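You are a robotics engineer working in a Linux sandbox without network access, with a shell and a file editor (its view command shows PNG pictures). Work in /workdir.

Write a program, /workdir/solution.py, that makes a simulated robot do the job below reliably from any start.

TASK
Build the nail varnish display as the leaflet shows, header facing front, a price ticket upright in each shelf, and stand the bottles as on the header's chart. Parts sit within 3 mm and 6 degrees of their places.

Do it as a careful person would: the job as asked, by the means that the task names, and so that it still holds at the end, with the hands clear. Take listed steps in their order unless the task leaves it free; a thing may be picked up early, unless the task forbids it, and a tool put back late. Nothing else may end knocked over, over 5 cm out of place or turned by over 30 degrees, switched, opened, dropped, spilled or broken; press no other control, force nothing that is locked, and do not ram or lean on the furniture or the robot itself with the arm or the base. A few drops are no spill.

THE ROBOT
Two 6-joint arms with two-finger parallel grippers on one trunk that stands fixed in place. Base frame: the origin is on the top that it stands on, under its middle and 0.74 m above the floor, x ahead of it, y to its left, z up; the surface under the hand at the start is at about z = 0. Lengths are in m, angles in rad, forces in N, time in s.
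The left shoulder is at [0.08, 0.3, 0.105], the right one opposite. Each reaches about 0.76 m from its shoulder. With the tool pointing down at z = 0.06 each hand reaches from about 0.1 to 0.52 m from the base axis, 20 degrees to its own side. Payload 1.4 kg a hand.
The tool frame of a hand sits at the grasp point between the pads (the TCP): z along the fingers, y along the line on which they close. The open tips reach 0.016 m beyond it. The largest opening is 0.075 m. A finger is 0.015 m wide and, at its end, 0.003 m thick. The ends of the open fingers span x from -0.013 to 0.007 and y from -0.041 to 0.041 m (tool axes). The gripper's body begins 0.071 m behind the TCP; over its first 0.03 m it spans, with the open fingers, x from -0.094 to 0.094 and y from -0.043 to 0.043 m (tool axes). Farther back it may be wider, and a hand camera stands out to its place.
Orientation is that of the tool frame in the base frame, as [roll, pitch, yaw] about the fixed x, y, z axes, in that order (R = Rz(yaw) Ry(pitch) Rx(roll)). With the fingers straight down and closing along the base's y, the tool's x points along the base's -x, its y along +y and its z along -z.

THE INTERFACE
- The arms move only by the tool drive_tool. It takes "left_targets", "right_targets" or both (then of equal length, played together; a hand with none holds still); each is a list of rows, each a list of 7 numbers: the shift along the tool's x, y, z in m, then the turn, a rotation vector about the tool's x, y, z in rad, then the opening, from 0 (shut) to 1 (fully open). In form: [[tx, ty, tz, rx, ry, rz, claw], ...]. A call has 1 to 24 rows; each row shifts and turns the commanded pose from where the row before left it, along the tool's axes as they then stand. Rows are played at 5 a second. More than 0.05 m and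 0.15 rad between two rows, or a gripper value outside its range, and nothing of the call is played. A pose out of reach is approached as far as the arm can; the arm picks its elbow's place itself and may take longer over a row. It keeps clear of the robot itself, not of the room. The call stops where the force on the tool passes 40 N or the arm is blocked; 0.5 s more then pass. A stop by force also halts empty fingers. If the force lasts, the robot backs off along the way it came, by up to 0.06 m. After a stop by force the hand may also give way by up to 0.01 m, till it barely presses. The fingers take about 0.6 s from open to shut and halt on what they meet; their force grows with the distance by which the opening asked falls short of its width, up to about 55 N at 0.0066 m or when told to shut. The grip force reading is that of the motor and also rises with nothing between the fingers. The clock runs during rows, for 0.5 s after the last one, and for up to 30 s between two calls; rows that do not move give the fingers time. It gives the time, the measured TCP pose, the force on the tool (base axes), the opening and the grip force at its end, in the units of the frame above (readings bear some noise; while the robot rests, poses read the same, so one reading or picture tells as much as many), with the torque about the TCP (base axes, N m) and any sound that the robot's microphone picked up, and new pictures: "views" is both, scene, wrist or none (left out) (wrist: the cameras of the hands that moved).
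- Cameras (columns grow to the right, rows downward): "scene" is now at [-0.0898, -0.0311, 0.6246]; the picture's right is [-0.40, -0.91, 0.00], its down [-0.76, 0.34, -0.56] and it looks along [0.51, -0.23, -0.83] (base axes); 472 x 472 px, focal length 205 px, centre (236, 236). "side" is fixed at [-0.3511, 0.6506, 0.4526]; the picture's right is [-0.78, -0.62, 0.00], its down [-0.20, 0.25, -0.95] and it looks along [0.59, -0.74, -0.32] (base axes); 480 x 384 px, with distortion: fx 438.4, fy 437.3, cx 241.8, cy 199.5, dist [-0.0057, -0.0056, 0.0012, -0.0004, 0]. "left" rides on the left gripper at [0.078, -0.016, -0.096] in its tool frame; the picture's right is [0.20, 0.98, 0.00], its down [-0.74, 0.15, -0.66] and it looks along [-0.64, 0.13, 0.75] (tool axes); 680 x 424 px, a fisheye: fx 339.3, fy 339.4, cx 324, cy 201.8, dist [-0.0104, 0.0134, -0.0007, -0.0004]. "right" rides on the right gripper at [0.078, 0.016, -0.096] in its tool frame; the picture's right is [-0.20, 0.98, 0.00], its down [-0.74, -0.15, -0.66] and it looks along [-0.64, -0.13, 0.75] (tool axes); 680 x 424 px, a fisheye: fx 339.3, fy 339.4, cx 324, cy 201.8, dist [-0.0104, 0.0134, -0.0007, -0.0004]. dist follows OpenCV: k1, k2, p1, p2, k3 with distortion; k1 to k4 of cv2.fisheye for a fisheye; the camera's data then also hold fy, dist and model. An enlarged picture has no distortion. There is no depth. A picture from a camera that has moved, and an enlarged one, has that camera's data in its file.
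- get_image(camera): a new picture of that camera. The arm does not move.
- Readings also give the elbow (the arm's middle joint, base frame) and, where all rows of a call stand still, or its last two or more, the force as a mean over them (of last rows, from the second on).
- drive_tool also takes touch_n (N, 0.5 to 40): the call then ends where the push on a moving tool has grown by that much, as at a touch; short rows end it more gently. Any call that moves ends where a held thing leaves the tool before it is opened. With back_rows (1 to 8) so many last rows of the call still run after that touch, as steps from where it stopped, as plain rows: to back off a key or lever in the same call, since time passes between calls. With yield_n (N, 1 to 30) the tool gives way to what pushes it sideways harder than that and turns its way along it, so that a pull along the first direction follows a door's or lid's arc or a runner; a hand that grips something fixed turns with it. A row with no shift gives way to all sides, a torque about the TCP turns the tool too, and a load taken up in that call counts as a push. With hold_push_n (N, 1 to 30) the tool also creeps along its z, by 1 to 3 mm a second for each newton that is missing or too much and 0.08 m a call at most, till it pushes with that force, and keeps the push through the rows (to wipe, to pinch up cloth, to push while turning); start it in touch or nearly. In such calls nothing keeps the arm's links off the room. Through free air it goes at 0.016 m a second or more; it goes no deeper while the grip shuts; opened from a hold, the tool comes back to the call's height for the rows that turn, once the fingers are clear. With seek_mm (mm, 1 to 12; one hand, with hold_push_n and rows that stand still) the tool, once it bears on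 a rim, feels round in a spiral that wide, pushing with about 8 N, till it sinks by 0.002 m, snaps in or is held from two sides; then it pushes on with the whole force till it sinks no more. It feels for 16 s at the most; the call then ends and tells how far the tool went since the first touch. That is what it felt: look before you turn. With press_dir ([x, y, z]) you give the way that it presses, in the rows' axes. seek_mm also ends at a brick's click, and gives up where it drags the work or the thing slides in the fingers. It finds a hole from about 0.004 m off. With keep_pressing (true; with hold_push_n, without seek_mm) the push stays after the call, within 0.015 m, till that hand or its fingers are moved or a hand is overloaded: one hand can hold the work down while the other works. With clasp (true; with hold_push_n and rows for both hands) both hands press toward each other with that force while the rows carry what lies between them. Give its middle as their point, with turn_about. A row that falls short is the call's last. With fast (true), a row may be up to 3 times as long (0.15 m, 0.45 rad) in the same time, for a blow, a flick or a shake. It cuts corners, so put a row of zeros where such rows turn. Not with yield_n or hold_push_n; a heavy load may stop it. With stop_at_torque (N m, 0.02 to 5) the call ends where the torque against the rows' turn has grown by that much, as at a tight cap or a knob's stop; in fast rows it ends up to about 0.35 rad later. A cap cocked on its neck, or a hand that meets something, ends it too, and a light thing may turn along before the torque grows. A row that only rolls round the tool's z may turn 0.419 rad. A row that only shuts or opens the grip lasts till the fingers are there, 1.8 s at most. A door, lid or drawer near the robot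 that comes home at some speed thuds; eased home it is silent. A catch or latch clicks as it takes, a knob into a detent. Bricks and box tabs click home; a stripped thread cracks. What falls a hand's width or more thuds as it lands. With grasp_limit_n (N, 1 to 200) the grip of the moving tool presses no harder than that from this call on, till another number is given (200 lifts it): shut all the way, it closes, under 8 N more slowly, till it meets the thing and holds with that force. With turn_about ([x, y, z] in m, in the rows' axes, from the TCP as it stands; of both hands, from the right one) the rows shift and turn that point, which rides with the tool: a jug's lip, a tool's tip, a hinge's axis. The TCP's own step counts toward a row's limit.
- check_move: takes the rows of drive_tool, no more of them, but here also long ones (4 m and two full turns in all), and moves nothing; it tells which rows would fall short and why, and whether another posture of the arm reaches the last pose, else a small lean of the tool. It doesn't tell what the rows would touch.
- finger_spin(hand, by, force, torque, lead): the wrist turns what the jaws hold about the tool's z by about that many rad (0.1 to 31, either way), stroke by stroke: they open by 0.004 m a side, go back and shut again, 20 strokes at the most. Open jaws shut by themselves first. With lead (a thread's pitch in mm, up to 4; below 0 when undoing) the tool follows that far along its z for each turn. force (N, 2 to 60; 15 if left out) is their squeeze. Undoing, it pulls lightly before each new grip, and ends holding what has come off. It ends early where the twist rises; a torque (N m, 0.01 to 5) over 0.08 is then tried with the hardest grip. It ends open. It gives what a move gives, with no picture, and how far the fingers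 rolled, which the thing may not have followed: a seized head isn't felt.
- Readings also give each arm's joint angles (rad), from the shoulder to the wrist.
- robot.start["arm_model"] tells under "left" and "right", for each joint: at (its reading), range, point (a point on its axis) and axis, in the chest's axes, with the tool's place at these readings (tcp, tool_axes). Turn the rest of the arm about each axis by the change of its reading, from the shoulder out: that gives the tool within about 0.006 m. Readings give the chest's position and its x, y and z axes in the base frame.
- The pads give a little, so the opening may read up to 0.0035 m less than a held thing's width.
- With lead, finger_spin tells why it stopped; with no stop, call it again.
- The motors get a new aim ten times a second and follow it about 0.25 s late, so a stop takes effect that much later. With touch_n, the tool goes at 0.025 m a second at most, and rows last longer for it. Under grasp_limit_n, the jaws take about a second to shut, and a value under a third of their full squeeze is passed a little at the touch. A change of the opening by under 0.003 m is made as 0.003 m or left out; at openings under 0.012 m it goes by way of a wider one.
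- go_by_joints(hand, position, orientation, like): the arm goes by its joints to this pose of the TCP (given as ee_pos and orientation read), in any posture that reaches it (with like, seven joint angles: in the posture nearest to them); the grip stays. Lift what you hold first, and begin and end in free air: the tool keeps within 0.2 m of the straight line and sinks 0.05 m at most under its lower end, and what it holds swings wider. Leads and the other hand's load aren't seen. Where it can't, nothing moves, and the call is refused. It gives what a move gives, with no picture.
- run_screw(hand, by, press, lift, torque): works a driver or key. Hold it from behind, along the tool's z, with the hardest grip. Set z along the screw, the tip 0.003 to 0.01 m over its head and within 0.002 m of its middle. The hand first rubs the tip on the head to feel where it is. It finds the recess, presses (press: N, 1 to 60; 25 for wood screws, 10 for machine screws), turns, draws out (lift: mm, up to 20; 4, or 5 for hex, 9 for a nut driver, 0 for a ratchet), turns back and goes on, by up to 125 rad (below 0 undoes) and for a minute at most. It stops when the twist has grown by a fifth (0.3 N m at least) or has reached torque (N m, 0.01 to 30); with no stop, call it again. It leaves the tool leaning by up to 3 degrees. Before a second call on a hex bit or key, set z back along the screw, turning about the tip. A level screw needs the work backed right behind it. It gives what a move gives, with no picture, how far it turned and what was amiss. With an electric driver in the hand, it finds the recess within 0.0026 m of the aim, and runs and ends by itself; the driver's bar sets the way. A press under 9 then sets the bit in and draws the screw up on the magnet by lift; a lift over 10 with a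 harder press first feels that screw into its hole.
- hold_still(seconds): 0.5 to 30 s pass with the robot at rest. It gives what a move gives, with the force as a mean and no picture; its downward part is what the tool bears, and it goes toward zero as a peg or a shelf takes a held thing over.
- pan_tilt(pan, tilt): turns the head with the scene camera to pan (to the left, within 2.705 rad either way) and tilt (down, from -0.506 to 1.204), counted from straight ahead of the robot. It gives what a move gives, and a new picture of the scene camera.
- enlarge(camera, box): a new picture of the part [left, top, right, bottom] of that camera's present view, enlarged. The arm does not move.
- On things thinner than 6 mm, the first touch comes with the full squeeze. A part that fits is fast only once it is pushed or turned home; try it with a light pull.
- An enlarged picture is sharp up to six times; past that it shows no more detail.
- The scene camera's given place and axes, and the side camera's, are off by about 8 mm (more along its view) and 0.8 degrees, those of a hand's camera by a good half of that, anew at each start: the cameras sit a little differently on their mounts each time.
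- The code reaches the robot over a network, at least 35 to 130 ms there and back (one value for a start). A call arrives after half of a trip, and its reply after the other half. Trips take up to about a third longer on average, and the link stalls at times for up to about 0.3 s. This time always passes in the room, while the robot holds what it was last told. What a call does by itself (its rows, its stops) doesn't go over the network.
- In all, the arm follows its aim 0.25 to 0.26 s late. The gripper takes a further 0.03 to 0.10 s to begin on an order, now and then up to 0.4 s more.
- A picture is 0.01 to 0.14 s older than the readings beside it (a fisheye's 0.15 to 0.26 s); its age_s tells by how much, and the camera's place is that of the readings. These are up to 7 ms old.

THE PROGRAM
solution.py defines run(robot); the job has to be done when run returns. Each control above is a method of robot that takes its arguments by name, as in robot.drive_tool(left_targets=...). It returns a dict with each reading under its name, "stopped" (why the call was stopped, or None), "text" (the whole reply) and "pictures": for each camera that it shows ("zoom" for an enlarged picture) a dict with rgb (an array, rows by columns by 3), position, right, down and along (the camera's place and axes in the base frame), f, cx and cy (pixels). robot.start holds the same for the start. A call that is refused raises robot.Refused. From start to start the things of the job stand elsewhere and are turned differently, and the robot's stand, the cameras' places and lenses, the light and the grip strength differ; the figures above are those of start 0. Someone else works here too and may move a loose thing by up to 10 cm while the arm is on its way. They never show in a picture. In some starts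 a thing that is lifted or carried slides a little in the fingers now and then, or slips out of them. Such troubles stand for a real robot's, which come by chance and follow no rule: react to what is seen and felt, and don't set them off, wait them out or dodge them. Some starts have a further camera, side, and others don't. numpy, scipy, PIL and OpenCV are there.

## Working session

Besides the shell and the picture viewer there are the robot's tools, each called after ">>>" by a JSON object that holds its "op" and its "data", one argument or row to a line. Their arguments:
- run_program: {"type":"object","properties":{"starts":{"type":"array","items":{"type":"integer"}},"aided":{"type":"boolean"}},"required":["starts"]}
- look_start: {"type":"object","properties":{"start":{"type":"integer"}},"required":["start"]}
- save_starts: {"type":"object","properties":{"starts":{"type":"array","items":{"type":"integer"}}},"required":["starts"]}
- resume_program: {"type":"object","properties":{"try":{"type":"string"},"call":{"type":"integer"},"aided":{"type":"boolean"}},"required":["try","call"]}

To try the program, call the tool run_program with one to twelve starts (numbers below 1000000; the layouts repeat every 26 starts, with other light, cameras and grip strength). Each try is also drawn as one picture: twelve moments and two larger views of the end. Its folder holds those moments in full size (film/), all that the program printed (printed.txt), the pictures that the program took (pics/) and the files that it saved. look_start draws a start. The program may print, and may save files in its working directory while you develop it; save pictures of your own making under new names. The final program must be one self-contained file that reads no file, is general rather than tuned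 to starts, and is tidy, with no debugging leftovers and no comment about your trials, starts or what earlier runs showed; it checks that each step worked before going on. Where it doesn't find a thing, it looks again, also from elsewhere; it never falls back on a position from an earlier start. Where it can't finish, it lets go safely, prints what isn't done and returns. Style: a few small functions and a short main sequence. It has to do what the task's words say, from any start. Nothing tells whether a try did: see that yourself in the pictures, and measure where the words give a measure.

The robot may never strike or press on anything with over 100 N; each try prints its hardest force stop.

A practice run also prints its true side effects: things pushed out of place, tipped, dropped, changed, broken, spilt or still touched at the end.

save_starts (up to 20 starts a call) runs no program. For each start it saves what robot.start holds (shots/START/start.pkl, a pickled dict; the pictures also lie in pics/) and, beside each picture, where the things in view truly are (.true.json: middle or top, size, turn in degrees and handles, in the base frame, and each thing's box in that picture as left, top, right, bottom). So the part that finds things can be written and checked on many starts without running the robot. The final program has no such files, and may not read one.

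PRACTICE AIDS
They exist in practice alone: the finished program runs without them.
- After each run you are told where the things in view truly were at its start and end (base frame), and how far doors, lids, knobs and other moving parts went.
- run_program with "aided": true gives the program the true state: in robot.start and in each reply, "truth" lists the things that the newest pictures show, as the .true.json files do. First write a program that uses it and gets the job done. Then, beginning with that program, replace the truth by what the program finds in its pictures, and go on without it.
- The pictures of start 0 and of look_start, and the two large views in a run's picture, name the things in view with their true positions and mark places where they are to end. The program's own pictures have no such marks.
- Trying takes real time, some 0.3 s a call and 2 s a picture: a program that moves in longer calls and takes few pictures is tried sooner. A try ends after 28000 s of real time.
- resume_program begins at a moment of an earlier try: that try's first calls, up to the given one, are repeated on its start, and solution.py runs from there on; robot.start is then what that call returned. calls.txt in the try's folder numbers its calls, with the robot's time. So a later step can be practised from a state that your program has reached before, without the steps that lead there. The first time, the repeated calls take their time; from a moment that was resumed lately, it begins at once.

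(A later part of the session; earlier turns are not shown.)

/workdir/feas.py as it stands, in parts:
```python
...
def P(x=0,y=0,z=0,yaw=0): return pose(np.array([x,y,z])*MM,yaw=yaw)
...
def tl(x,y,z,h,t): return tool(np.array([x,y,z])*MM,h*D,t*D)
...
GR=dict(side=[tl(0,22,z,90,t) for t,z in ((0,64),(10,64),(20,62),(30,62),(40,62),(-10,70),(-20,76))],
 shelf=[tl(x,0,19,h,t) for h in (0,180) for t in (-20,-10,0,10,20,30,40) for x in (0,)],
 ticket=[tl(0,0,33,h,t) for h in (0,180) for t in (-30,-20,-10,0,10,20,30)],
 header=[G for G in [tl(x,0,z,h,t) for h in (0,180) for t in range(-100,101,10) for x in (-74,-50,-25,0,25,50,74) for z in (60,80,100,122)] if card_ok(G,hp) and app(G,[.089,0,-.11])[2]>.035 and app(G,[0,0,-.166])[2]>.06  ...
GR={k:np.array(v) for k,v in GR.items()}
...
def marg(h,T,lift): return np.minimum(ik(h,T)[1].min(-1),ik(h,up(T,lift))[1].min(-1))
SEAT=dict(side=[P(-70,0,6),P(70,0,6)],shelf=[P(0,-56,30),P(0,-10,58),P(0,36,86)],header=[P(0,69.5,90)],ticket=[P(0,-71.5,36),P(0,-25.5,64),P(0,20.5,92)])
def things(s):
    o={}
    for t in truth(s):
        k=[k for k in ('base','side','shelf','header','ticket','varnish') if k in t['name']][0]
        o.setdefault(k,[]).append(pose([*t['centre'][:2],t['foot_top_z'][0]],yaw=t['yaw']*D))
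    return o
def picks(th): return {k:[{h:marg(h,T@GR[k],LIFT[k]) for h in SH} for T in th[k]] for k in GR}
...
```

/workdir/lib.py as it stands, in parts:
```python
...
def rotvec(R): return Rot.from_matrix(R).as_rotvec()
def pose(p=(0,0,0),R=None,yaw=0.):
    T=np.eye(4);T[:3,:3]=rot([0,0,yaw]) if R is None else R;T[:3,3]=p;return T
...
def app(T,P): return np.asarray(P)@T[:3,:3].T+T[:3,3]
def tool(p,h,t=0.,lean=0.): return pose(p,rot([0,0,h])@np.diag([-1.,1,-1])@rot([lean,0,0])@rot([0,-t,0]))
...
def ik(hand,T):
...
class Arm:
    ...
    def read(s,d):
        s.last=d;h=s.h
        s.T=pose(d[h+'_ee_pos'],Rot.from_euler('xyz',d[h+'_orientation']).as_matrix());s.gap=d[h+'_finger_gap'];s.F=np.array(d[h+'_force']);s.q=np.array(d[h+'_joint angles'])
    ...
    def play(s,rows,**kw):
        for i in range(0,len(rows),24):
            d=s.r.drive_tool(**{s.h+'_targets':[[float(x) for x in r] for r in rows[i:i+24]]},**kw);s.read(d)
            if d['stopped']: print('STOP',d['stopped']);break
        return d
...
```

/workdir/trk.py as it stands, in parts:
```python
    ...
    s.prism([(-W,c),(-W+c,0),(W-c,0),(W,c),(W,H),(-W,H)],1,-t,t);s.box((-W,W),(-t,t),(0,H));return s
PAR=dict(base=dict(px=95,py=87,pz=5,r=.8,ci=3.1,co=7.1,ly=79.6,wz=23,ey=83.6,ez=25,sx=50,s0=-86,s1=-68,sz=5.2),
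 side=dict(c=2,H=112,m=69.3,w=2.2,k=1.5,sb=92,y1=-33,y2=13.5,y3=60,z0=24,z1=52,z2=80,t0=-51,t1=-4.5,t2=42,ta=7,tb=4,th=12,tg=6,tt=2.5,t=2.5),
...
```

```bash
cd /workdir; cat > feas2.py <<'EOF'
from feas import *
sites=[(x,y,a) for x in (.2,.25,.3,.35,.4) for y in np.arange(-.35,.16,.05) for a in range(-180,61,15)]
B=np.array([pose([x,y,0],yaw=a*D) for x,y,a in sites])
PL={k:[{h:marg(h,(B@S)[:,None]@GR[k],.025).astype(np.float32) for h in SH} for S in SEAT[k]] for k in GR}
BG=np.array([tl(0,0,58,h,t) for h in range(20,161,20) for t in (15,30)])
bot=np.min([marg('right',(B@P(x,y,z))[:,None]@BG,.025).max(1) for x in (-40,40) for y,z in ((-50,35),(42,91))],0)
sp=np.min([np.maximum(*[q[h].max(1) for h in SH]) for q in PL['shelf']],0)
ALL=[]
for s in range(26):
    th=things(s);pk=picks(th);o={}
    for k in GR:
        M=np.array([[np.maximum(*[np.minimum(p[h],q[h]).max(1) for h in SH]) for q in PL[k]] for p in pk[k]])
        o[k]=np.max([np.min([M[i,j] for i,j in enumerate(pm)],0) for pm in itertools.permutations(range(len(M)))],0)
    a=np.min([o['side'],o['ticket'],bot,sp],0);b=np.minimum(a,o['header']);ALL.append((a,b))
    B0=th['base'][0];d=np.linalg.norm(B[:,:2,3]-B0[:2,3],axis=1)
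    f=lambda v,m:'%.2f @(%.2f %.2f %d)'%(v[m].max(),*sites[np.flatnonzero(m)[v[m].argmax()]])
    print(s,B0[:2,3],int(rotvec(B0[:3,:3])[2]/D),'near: noHdr',f(a,d<.04),'all',f(b,d<.04),'| <.13 all',f(b,d<.13),'| any',f(b,d<9))
ALL=np.array(ALL)
for j in (0,1):
    v=np.sort(ALL[:,j],0)[2*j]
    print([(np.round(sites[i],2).tolist(),round(float(v[i]),2)) for i in np.argsort(-v)[:8]])
EOF
python3 feas2.py
```

```text
0 [ 0.393 -0.201] -102 near: noHdr 0.32 @(0.40 -0.20 -45) all 0.16 @(0.40 -0.20 -45) | <.13 all 0.22 @(0.30 -0.20 0) | any 0.22 @(0.20 -0.15 -15)
1 [ 0.247 -0.011] 2 near: noHdr 0.32 @(0.25 -0.05 -90) all 0.28 @(0.25 -0.05 -120) | <.13 all 0.28 @(0.20 -0.05 -105) | any 0.28 @(0.20 -0.05 -105)
2 [ 0.31  -0.213] 0 near: noHdr 0.20 @(0.30 -0.25 -45) all 0.20 @(0.30 -0.25 -45) | <.13 all 0.20 @(0.20 -0.15 -15) | any 0.20 @(0.20 -0.15 -15)
3 [0.373 0.11 ] -89 near: noHdr -0.11 @(0.35 0.10 -135) all -0.11 @(0.35 0.10 -135) | <.13 all 0.09 @(0.25 0.10 -60) | any 0.30 @(0.20 -0.10 45)
4 [ 0.405 -0.224] -91 near: noHdr 0.31 @(0.40 -0.20 -45) all 0.31 @(0.40 -0.20 -45) | <.13 all 0.31 @(0.30 -0.25 -45) | any 0.31 @(0.25 -0.15 -15)
5 [ 0.252 -0.122] 11 near: noHdr 0.54 @(0.25 -0.10 15) all 0.35 @(0.25 -0.15 -15) | <.13 all 0.55 @(0.35 -0.20 -15) | any 0.55 @(0.35 -0.20 -15)
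6 [ 0.353 -0.012] 82 near: noHdr 0.34 @(0.35 -0.05 -105) all 0.34 @(0.35 -0.05 -105) | <.13 all 0.34 @(0.25 -0.05 -105) | any 0.34 @(0.20 -0.10 -105)
7 [ 0.379 -0.126] -87 near: noHdr 0.32 @(0.35 -0.10 -30) all 0.32 @(0.35 -0.10 -30) | <.13 all 0.32 @(0.30 -0.15 -30) | any 0.32 @(0.25 -0.15 -15)
8 [ 0.33  -0.307] -83 near: noHdr 0.11 @(0.30 -0.30 -75) all 0.11 @(0.30 -0.30 -75) | <.13 all 0.11 @(0.25 -0.35 -90) | any 0.11 @(0.20 -0.35 -75)
9 [ 0.338 -0.215] -91 near: noHdr 0.32 @(0.35 -0.20 -45) all 0.12 @(0.35 -0.20 -105) | <.13 all 0.12 @(0.25 -0.15 -90) | any 0.12 @(0.25 -0.15 -90)
10 [0.379 0.096] -98 near: noHdr -0.10 @(0.35 0.10 -135) all -0.10 @(0.35 0.10 -135) | <.13 all -0.10 @(0.25 0.10 -150) | any -0.10 @(0.20 -0.10 -135)
11 [ 0.403 -0.223] -87 near: noHdr 0.39 @(0.40 -0.25 -30) all 0.39 @(0.40 -0.25 -30) | <.13 all 0.39 @(0.30 -0.30 -45) | any 0.39 @(0.25 -0.35 -45)
12 [0.385 0.1  ] -12 near: noHdr -0.10 @(0.35 0.10 -135) all -0.16 @(0.35 0.10 -105) | <.13 all 0.31 @(0.35 -0.00 15) | any 0.45 @(0.30 -0.35 -45)
13 [ 0.35  -0.099] -89 near: noHdr 0.55 @(0.35 -0.10 0) all 0.03 @(0.35 -0.10 -90) | <.13 all 0.07 @(0.25 -0.10 -75) | any 0.07 @(0.20 -0.05 -60)
14 [ 0.375 -0.329] -178 near: noHdr -0.21 @(0.35 -0.35 -165) all -0.21 @(0.35 -0.35 -90) | <.13 all -0.21 @(0.25 -0.35 -105) | any -0.21 @(0.20 -0.35 -120)
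15 [ 0.342 -0.104] -81 near: noHdr 0.30 @(0.35 -0.10 -105) all 0.29 @(0.35 -0.10 -30) | <.13 all 0.30 @(0.25 -0.15 -105) | any 0.30 @(0.20 -0.15 -120)
16 [ 0.363 -0.202] -89 near: noHdr 0.35 @(0.35 -0.20 -30) all 0.35 @(0.35 -0.20 -30) | <.13 all 0.35 @(0.25 -0.25 -15) | any 0.35 @(0.25 -0.35 -45)
17 [0.215 0.123] 6 near: noHdr 0.26 @(0.20 0.10 30) all 0.16 @(0.20 0.10 -105) | <.13 all 0.21 @(0.20 -0.00 -135) | any 0.23 @(0.30 -0.25 -135)
18 [0.387 0.064] -2 near: noHdr 0.16 @(0.35 0.05 -135) all 0.03 @(0.35 0.05 -150) | <.13 all 0.07 @(0.40 -0.05 -165) | any 0.18 @(0.20 -0.15 45)
19 [0.298 0.041] -89 near: noHdr 0.26 @(0.30 0.05 15) all 0.26 @(0.30 0.05 15) | <.13 all 0.33 @(0.30 -0.05 -15) | any 0.34 @(0.35 -0.30 -60)
20 [ 0.415 -0.204] -7 near: noHdr 0.34 @(0.40 -0.20 -30) all 0.05 @(0.40 -0.20 -105) | <.13 all 0.08 @(0.30 -0.15 -90) | any 0.08 @(0.30 -0.15 -90)
21 [ 0.411 -0.209] 72 near: noHdr 0.56 @(0.40 -0.20 -15) all 0.39 @(0.40 -0.20 -30) | <.13 all 0.39 @(0.30 -0.25 -30) | any 0.39 @(0.25 -0.35 -45)
22 [ 0.393 -0.317] -176 near: noHdr -0.39 @(0.40 -0.35 -165) all -0.39 @(0.40 -0.35 -165) | <.13 all -0.39 @(0.30 -0.35 -180) | any -0.39 @(0.20 -0.35 -180)
23 [0.356 0.031] 11 near: noHdr 0.31 @(0.35 -0.00 15) all 0.12 @(0.35 -0.00 -105) | <.13 all 0.17 @(0.25 -0.00 -105) | any 0.21 @(0.20 -0.10 -135)
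24 [0.22  0.075] -6 near: noHdr 0.52 @(0.20 0.05 -75) all 0.07 @(0.20 0.05 -120) | <.13 all 0.07 @(0.20 -0.05 -120) | any 0.07 @(0.20 -0.25 -15)
25 [0.36  0.142] 172 near: noHdr -0.37 @(0.35 0.15 -135) all -0.37 @(0.35 0.15 -135) | <.13 all 0.14 @(0.25 0.10 -75) | any 0.26 @(0.20 -0.10 45)
[([0.35, -0.1, -75.0], -0.39), ([0.35, -0.05, -75.0], -0.39), ([0.35, -0.05, -60.0], -0.39), ([0.35, -0.05, -45.0], -0.39), ([0.35, -0.05, -30.0], -0.39), ([0.3, -0.35, 30.0], -0.39), ([0.35, -0.1, -120.0], -0.39), ([0.35, -0.1, -105.0], -0.39)]
[([0.3, -0.0, -75.0], -0.16), ([0.4, -0.15, -105.0], -0.16), ([0.2, 0.05, -60.0], -0.16), ([0.35, -0.15, -105.0], -0.18), ([0.4, -0.05, -90.0], -0.19), ([0.25, 0.1, -60.0], -0.19), ([0.25, -0.0, -75.0], -0.19), ([0.35, -0.05, -90.0], -0.19)]
```

```bash
cd /workdir
python3 - <<'EOF'
import re
s=open('/workdir/trk.py').read()
a=s.index('PAR=dict');b=s.index('MK=dict')
s=s[:a]+'''PAR=dict(base=dict(px=94.9,py=86.9,pz=6,r=1.3,ci=3.,co=7.2,ly=79.7,wz=24.1,ey=83.7,ez=24.8,sx=50,s0=-86.1,s1=-68,sz=6.45),
 side=dict(c=2.5,H=112,m=69.5,w=2.,k=1.6,sb=92,y1=-33,y2=13,y3=60,z0=24,z1=52,z2=80,t0=-50,t1=-4,t2=42,ta=7,tb=4.5,th=11.2,tg=6.2,tt=2,t=2.5),
 shelf=dict(x=86,y=21.5,a=3.2,b=7.7,sy=6,hx=39.6,hy=5.7,hr=12.65,tx=25.9,ty=-15.5,tw=1.7),
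 header=dict(H=135,c=5.4,a=3.3,d=8,k=2.5,nx=70,x0=18,x1=78,z0=76,z1=128.3,cx=48,cz=102,dx=18,dz=16.2,cr=7.2),
 ticket=dict(H=33.5,c=2.4,t=1))
'''+s[b:]
open('/workdir/trk.py','w').write(s)
EOF
cat > solution.py <<'EOF'
import sys; sys.path.insert(0,'/workdir')
from lib import *
def run(robot):
    R=Arm(robot,'right');L=Arm(robot,'left');rng=np.random.default_rng(0);out=[]
    def goj(A,T): A.read(robot.go_by_joints(hand=A.h,position=list(T[:3,3]),orientation=list(Rot.from_matrix(T[:3,:3]).as_euler('xyz'))))
    park={'left':tool([.24,.36,.28],20*D,45*D),'right':tool([.26,-.3,.28],0,45*D)}
    for A in (L,R): goj(A,park[A.h])
    for A in (R,L):
        sg=1 if A.h=='right' else -1;Ts=[]
        while len(Ts)<26:
            p=np.array([rng.uniform(.17,.36),rng.uniform(-.1,.12) if sg>0 else rng.uniform(-.0,.22),rng.uniform(.13,.22)])
            T=tool(p,rng.uniform(-np.pi,np.pi),rng.uniform(-20,50)*D,rng.uniform(-30,30)*D)
            if ik(A.h,T)[1].min()<.08: continue
            c=app(T,[.078,0,-.096]);d=T[:3,:3]@[-.45,0,.89];v=np.array([.298,.041,.01])-c
            if v@d/np.linalg.norm(v)<np.cos(25*D) or app(T,[.09,0,-.11])[2]<.16: continue
            Ts.append(T)
        q=ik(A.h,A.T)[0]
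        while Ts:
            i=int(np.argmin([abs(ik(A.h,T)[0]-q).max() for T in Ts]));T=Ts.pop(i);q=ik(A.h,T)[0]
            goj(A,T);T1=A.T;A.play([[0]*6+[1]]*2)
            p=robot.enlarge(camera=A.h,box=[60,0,590,424])['pictures']['zoom'];out.append((A.h,T,T1,A.T,A.q,A.F,p))
        goj(A,park[A.h])
    pickle.dump(out,open('sweep.pkl','wb'))
EOF
```

```text
(no output)
```

>>> {"op": "run_program", "data": {
  "starts": [19,45,71]
}}

```text
start 19: the program ran to its end; ended at 123 s after 160 calls; force stops 0; side effects: none; picture: runs/007_start19/film.png
truly, at the start (base frame, m): black display base middle [0.298, 0.041, 0.013], turned -89.0 degrees; purple stepped side middle [0.415, -0.108, 0.062], turned -97.0 degrees; purple stepped side middle [0.408, -0.164, 0.062], turned -97.0 degrees; white shelf bar middle [0.241, 0.273, 0.008], turned -78.0 degrees; white shelf bar middle [0.353, 0.37, 0.008], turned 113.0 degrees; white shelf bar middle [0.565, 0.067, 0.008], turned -175.0 degrees; pink header card middle [0.536, 0.228, 0.074], turned -67.0 degrees; yellow price ticket middle [0.375, -0.302, 0.023], turned -81.0 degrees; yellow price ticket middle [0.425, -0.294, 0.023], turned -81.0 degrees; yellow price ticket middle [0.474, -0.287, 0.023], turned -81.0 degrees; red nail varnish middle [0.173, -0.178, 0.033], turned -64.0 degrees; pink nail varnish middle [0.292, -0.228, 0.033], turned -80.0 degrees; orange nail varnish middle [0.164, -0.251, 0.033], turned -85.0 degrees; yellow nail varnish middle [0.285, -0.102, 0.033], turned -81.0 degrees; green nail varnish middle [0.168, -0.06, 0.033], turned -128.0 degrees; teal nail varnish middle [0.292, -0.283, 0.033], turned 45.0 degrees
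truly, at the end (base frame, m): black display base middle [0.298, 0.041, 0.013], turned -89.0 degrees; purple stepped side middle [0.415, -0.108, 0.062], turned -97.0 degrees; purple stepped side middle [0.408, -0.164, 0.062], turned -97.0 degrees; white shelf bar middle [0.241, 0.273, 0.008], turned -78.0 degrees; white shelf bar middle [0.353, 0.37, 0.008], turned 113.0 degrees; white shelf bar middle [0.565, 0.067, 0.008], turned -175.0 degrees; pink header card middle [0.536, 0.228, 0.074], turned -67.0 degrees; yellow price ticket middle [0.375, -0.302, 0.023], turned -81.0 degrees; yellow price ticket middle [0.425, -0.294, 0.023], turned -81.0 degrees; yellow price ticket middle [0.474, -0.287, 0.023], turned -81.0 degrees; red nail varnish middle [0.173, -0.178, 0.033], turned -64.0 degrees; pink nail varnish middle [0.292, -0.228, 0.033], turned -80.0 degrees; orange nail varnish middle [0.164, -0.251, 0.033], turned -85.0 degrees; yellow nail varnish middle [0.285, -0.102, 0.033], turned -81.0 degrees; green nail varnish middle [0.168, -0.06, 0.033], turned -128.0 degrees; teal nail varnish middle [0.292, -0.283, 0.033], turned 45.0 degrees

start 45: the program ran to its end; ended at 116 s after 160 calls; force stops 0; side effects: none; picture: runs/007_start45/film.png
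truly, at the start (base frame, m): black display base middle [0.298, 0.041, 0.013], turned -89.0 degrees; purple stepped side middle [0.415, -0.108, 0.062], turned -97.0 degrees; purple stepped side middle [0.408, -0.164, 0.062], turned -97.0 degrees; white shelf bar middle [0.241, 0.273, 0.008], turned -78.0 degrees; white shelf bar middle [0.353, 0.37, 0.008], turned 113.0 degrees; white shelf bar middle [0.565, 0.067, 0.008], turned -175.0 degrees; pink header card middle [0.536, 0.228, 0.074], turned -67.0 degrees; yellow price ticket middle [0.375, -0.302, 0.023], turned -81.0 degrees; yellow price ticket middle [0.425, -0.294, 0.023], turned -81.0 degrees; yellow price ticket middle [0.474, -0.287, 0.023], turned -81.0 degrees; red nail varnish middle [0.173, -0.178, 0.033], turned -64.0 degrees; pink nail varnish middle [0.292, -0.228, 0.033], turned -80.0 degrees; orange nail varnish middle [0.164, -0.251, 0.033], turned -85.0 degrees; yellow nail varnish middle [0.285, -0.102, 0.033], turned -81.0 degrees; green nail varnish middle [0.168, -0.06, 0.033], turned -128.0 degrees; teal nail varnish middle [0.292, -0.283, 0.033], turned 45.0 degrees
truly, at the end (base frame, m): black display base middle [0.298, 0.041, 0.013], turned -89.0 degrees; purple stepped side middle [0.415, -0.108, 0.062], turned -97.0 degrees; purple stepped side middle [0.408, -0.164, 0.062], turned -97.0 degrees; white shelf bar middle [0.241, 0.273, 0.008], turned -78.0 degrees; white shelf bar middle [0.353, 0.37, 0.008], turned 113.0 degrees; white shelf bar middle [0.565, 0.067, 0.008], turned -175.0 degrees; pink header card middle [0.536, 0.228, 0.074], turned -67.0 degrees; yellow price ticket middle [0.375, -0.302, 0.023], turned -81.0 degrees; yellow price ticket middle [0.425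, -0.294, 0.023], turned -81.0 degrees; yellow price ticket middle [0.474, -0.287, 0.023], turned -81.0 degrees; red nail varnish middle [0.173, -0.178, 0.033], turned -64.0 degrees; pink nail varnish middle [0.292, -0.228, 0.033], turned -80.0 degrees; orange nail varnish middle [0.164, -0.251, 0.033], turned -85.0 degrees; yellow nail varnish middle [0.285, -0.102, 0.033], turned -81.0 degrees; green nail varnish middle [0.168, -0.06, 0.033], turned -128.0 degrees; teal nail varnish middle [0.292, -0.283, 0.033], turned 45.0 degrees

start 71: the program ran to its end; ended at 126 s after 160 calls; force stops 0; side effects: none; picture: runs/007_start71/film.png
truly, at the start (base frame, m): black display base middle [0.298, 0.041, 0.013], turned -89.0 degrees; purple stepped side middle [0.415, -0.108, 0.062], turned -97.0 degrees; purple stepped side middle [0.408, -0.164, 0.062], turned -97.0 degrees; white shelf bar middle [0.241, 0.273, 0.008], turned -78.0 degrees; white shelf bar middle [0.353, 0.37, 0.008], turned 113.0 degrees; white shelf bar middle [0.565, 0.067, 0.008], turned -175.0 degrees; pink header card middle [0.536, 0.228, 0.074], turned -67.0 degrees; yellow price ticket middle [0.375, -0.302, 0.023], turned -81.0 degrees; yellow price ticket middle [0.425, -0.294, 0.023], turned -81.0 degrees; yellow price ticket middle [0.474, -0.287, 0.023], turned -81.0 degrees; red nail varnish middle [0.173, -0.178, 0.033], turned -64.0 degrees; pink nail varnish middle [0.292, -0.228, 0.033], turned -80.0 degrees; orange nail varnish middle [0.164, -0.251, 0.033], turned -85.0 degrees; yellow nail varnish middle [0.285, -0.102, 0.033], turned -81.0 degrees; green nail varnish middle [0.168, -0.06, 0.033], turned -128.0 degrees; teal nail varnish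 middle [0.292, -0.283, 0.033], turned 45.0 degrees
truly, at the end (base frame, m): black display base middle [0.298, 0.041, 0.013], turned -89.0 degrees; purple stepped side middle [0.415, -0.108, 0.062], turned -97.0 degrees; purple stepped side middle [0.408, -0.164, 0.062], turned -97.0 degrees; white shelf bar middle [0.241, 0.273, 0.008], turned -78.0 degrees; white shelf bar middle [0.353, 0.37, 0.008], turned 113.0 degrees; white shelf bar middle [0.565, 0.067, 0.008], turned -175.0 degrees; pink header card middle [0.536, 0.228, 0.074], turned -67.0 degrees; yellow price ticket middle [0.375, -0.302, 0.023], turned -81.0 degrees; yellow price ticket middle [0.425, -0.294, 0.023], turned -81.0 degrees; yellow price ticket middle [0.474, -0.287, 0.023], turned -81.0 degrees; red nail varnish middle [0.173, -0.178, 0.033], turned -64.0 degrees; pink nail varnish middle [0.292, -0.228, 0.033], turned -80.0 degrees; orange nail varnish middle [0.164, -0.251, 0.033], turned -85.0 degrees; yellow nail varnish middle [0.285, -0.102, 0.033], turned -81.0 degrees; green nail varnish middle [0.168, -0.06, 0.033], turned -128.0 degrees; teal nail varnish middle [0.292, -0.283, 0.033], turned 45.0 degrees
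```

```bash
cd /workdir; ls -la; ls runs; ls runs/007*
```

```text
total 80
drwxr-xr-x  7 agent agent 4096 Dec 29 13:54 .
drwxr-xr-x 22 root  root  4096 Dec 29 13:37 ..
drwxr-xr-x  2 agent agent 4096 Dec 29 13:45 __pycache__
-rw-r--r--  1 agent agent 2735 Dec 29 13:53 feas.py
-rw-r--r--  1 agent agent 1396 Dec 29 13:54 feas2.py
-rw-r--r--  1 agent agent 1037 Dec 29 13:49 fit1.py
-rw-r--r--  1 agent agent 2862 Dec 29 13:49 fit2.py
-rw-r--r--  1 agent agent 1729 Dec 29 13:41 lay.py
-rw-r--r--  1 agent agent 3986 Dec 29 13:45 lib.py
-rw-r--r--  1 agent agent  525 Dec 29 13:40 mont.py
drwxr-xr-x  2 agent agent 4096 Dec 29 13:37 pics
-rw-r--r--  1 agent agent 1872 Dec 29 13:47 rect.py
drwxr-xr-x  9 agent agent 4096 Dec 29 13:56 runs
drwxr-xr-x 28 agent agent 4096 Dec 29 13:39 shots
-rw-r--r--  1 agent agent 1347 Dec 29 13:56 solution.py
drwxr-xr-x  3 agent agent 4096 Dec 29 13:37 start0
-rw-r--r--  1 agent agent 8577 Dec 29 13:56 trk.py
003_start2
004_start19
005_start19
006_start19
007_start19
007_start45
007_start71
runs/007_start19:
calls.txt
film
film.png
pics
printed.txt
solution.py
sweep.pkl

runs/007_start45:
calls.txt
film
film.png
pics
printed.txt
solution.py
sweep.pkl

runs/007_start71:
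calls.txt
film
film.png
pics
printed.txt
solution.py
sweep.pkl
```

```bash
cd /workdir; cat lib.py; cat solution.py
```

```text
import numpy as np, cv2, pickle, time
from scipy.spatial.transform import Rotation as Rot
np.set_printoptions(precision=4,suppress=True,linewidth=200)
D=np.pi/180
def rot(v): return cv2.Rodrigues(np.asarray(v,float))[0]
def rotvec(R): return Rot.from_matrix(R).as_rotvec()
def pose(p=(0,0,0),R=None,yaw=0.):
    T=np.eye(4);T[:3,:3]=rot([0,0,yaw]) if R is None else R;T[:3,3]=p;return T
def inv(T): return pose(-T[:3,:3].T@T[:3,3],T[:3,:3].T)
def app(T,P): return np.asarray(P)@T[:3,:3].T+T[:3,3]
def tool(p,h,t=0.,lean=0.): return pose(p,rot([0,0,h])@np.diag([-1.,1,-1])@rot([lean,0,0])@rot([0,-t,0]))
SH={'left':np.array([.06,.3,.105]),'right':np.array([.06,-.3,.105])}
def ik(hand,T):
    T=np.asarray(T);R=T[...,:3,:3]
    W=T[...,:3,3]+R@np.array([-.044,0,-.1663])-SH[hand]
    a=np.arctan2(W[...,1],W[...,0]);c,s=np.cos(a),np.sin(a);z0=0*a
    rad=np.stack([c,s,z0],-1);lat=np.stack([-s,c,z0],-1)
    z=R[...,2];zr=(z*rad).sum(-1);zl=(z*lat).sum(-1)
    pitch=np.arctan2(zr,z[...,2])%(2*np.pi);q6=np.arcsin(np.clip(zl,-1,1))
    ax6=-np.cos(pitch)[...,None]*rad+np.sin(pitch)[...,None]*np.array([0,0,1.])
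    q7=np.arctan2((R[...,1]*ax6).sum(-1),-(R[...,0]*ax6).sum(-1))
    r=np.hypot(W[...,0],W[...,1])-.02-.074*np.sin(pitch);h=W[...,2]-.074*np.cos(pitch)
    d=np.hypot(r,h);L1,L2=.264,.2522
    bend=np.arccos(np.clip((d*d-L1*L1-L2*L2)/(2*L1*L2),-1,1))
    q2=np.arctan2(r,h)-np.arctan2(L2*np.sin(bend),L1+L2*np.cos(bend));q4=bend+.2403;q5=pitch-q2-q4
    q=np.stack([a,q2,q4,q5,q6,q7],-1)
    m=np.stack([2.5-abs(a),q2+1.536,3.054-q4,1.536-abs(q5),1.536-abs(q6),2.059-abs(q7),(L1+L2-d)*8],-1)
    return q,m
class Arm:
    def __init__(s,robot,hand):
        s.r=robot;s.h=hand;s.read(robot.start);s.claw=min(1,s.gap/.075)
    def read(s,d):
        s.last=d;h=s.h
        s.T=pose(d[h+'_ee_pos'],Rot.from_euler('xyz',d[h+'_orientation']).as_matrix());s.gap=d[h+'_finger_gap'];s.F=np.array(d[h+'_force']);s.q=np.array(d[h+'_joint angles'])
    def rows(s,A,B,step=.03,turn=.12,claw=None):
        rv=rotvec(A[:3,:3].T@B[:3,:3]);d=B[:3,3]-A[:3,3]
        n=max(1,int(np.ceil(max(np.linalg.norm(d)/step,np.linalg.norm(rv)/turn))))
        return [[*((A[:3,:3]@rot(rv*i/n)).T@d/n),*(rv/n),s.claw if claw is None else claw] for i in range(n)]
    def play(s,rows,**kw):
        for i in range(0,len(rows),24):
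            d=s.r.drive_tool(**{s.h+'_targets':[[float(x) for x in r] for r in rows[i:i+24]]},**kw);s.read(d)
            if d['stopped']: print('STOP',d['stopped']);break
        return d
    def go(s,B,**kw):
        return s.play(s.rows(s.T,B,**{k:kw.pop(k) for k in ('step','turn') if k in kw}),**kw)
    def grip(s,c,**kw):
        s.claw=c;return s.play([[0]*6+[c]]*3,**kw)
def err(A,B): return np.r_[(A[:3,3]-B[:3,3])*1000,rotvec(A[:3,:3]@B[:3,:3].T)/D].round(2)
def proj(p,P):
    R=np.array([p['right'],p['down'],p['along']]);c=(np.asarray(P)-p['position'])@R.T
    x,y=c[...,0]/c[...,2],c[...,1]/c[...,2]
    if p.get('model')=='fisheye':
        r=np.hypot(c[...,0],c[...,1])+1e-12;th=np.arctan2(r,c[...,2]);k=p['dist'];td=th*(1+k[0]*th**2+k[1]*th**4+k[2]*th**6+k[3]*th**8)
        x,y=c[...,0]*td/r,c[...,1]*td/r
    return np.stack([p['f']*x+p['cx'],p.get('fy',p['f'])*y+p['cy']],-1)
def zoom_at(robot,cam,pic,P,rad):
    u=proj(pic,P);w=pic['f']*rad/np.linalg.norm(np.asarray(P)-pic['position'])
    H,W=pic['rgb'].shape[:2]
    return robot.enlarge(camera=cam,box=[int(max(0,u[0]-w)),int(max(0,u[1]-w)),int(min(W,u[0]+w)),int(min(H,u[1]+w))])['pictures']['zoom']
def save(name,p): cv2.imwrite(name+'.png',p['rgb'][...,::-1])
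def info(p): return {k:(v if k!='rgb' else v.shape) for k,v in p.items()}
def snap(robot,cam,name,box=(112,0,536,424)):
    p=robot.enlarge(camera=cam,box=list(box))['pictures']['zoom'];save(name,p);pickle.dump(p,open(name+'.pkl','wb'));return p
def snap_at(robot,cam,name,P,rad):
    pic=robot.get_image(camera=cam)['pictures'][cam]
    p=zoom_at(robot,cam,pic,P,rad);save(name,p);pickle.dump(p,open(name+'.pkl','wb'));return p
import sys; sys.path.insert(0,'/workdir')
from lib import *
def run(robot):
    R=Arm(robot,'right');L=Arm(robot,'left');rng=np.random.default_rng(0);out=[]
    def goj(A,T): A.read(robot.go_by_joints(hand=A.h,position=list(T[:3,3]),orientation=list(Rot.from_matrix(T[:3,:3]).as_euler('xyz'))))
    park={'left':tool([.24,.36,.28],20*D,45*D),'right':tool([.26,-.3,.28],0,45*D)}
    for A in (L,R): goj(A,park[A.h])
    for A in (R,L):
        sg=1 if A.h=='right' else -1;Ts=[]
        while len(Ts)<26:
            p=np.array([rng.uniform(.17,.36),rng.uniform(-.1,.12) if sg>0 else rng.uniform(-.0,.22),rng.uniform(.13,.22)])
            T=tool(p,rng.uniform(-np.pi,np.pi),rng.uniform(-20,50)*D,rng.uniform(-30,30)*D)
            if ik(A.h,T)[1].min()<.08: continue
            c=app(T,[.078,0,-.096]);d=T[:3,:3]@[-.45,0,.89];v=np.array([.298,.041,.01])-c
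            if v@d/np.linalg.norm(v)<np.cos(25*D) or app(T,[.09,0,-.11])[2]<.16: continue
            Ts.append(T)
        q=ik(A.h,A.T)[0]
        while Ts:
            i=int(np.argmin([abs(ik(A.h,T)[0]-q).max() for T in Ts]));T=Ts.pop(i);q=ik(A.h,T)[0]
            goj(A,T);T1=A.T;A.play([[0]*6+[1]]*2)
            p=robot.enlarge(camera=A.h,box=[60,0,590,424])['pictures']['zoom'];out.append((A.h,T,T1,A.T,A.q,A.F,p))
        goj(A,park[A.h])
    pickle.dump(out,open('sweep.pkl','wb'))
```

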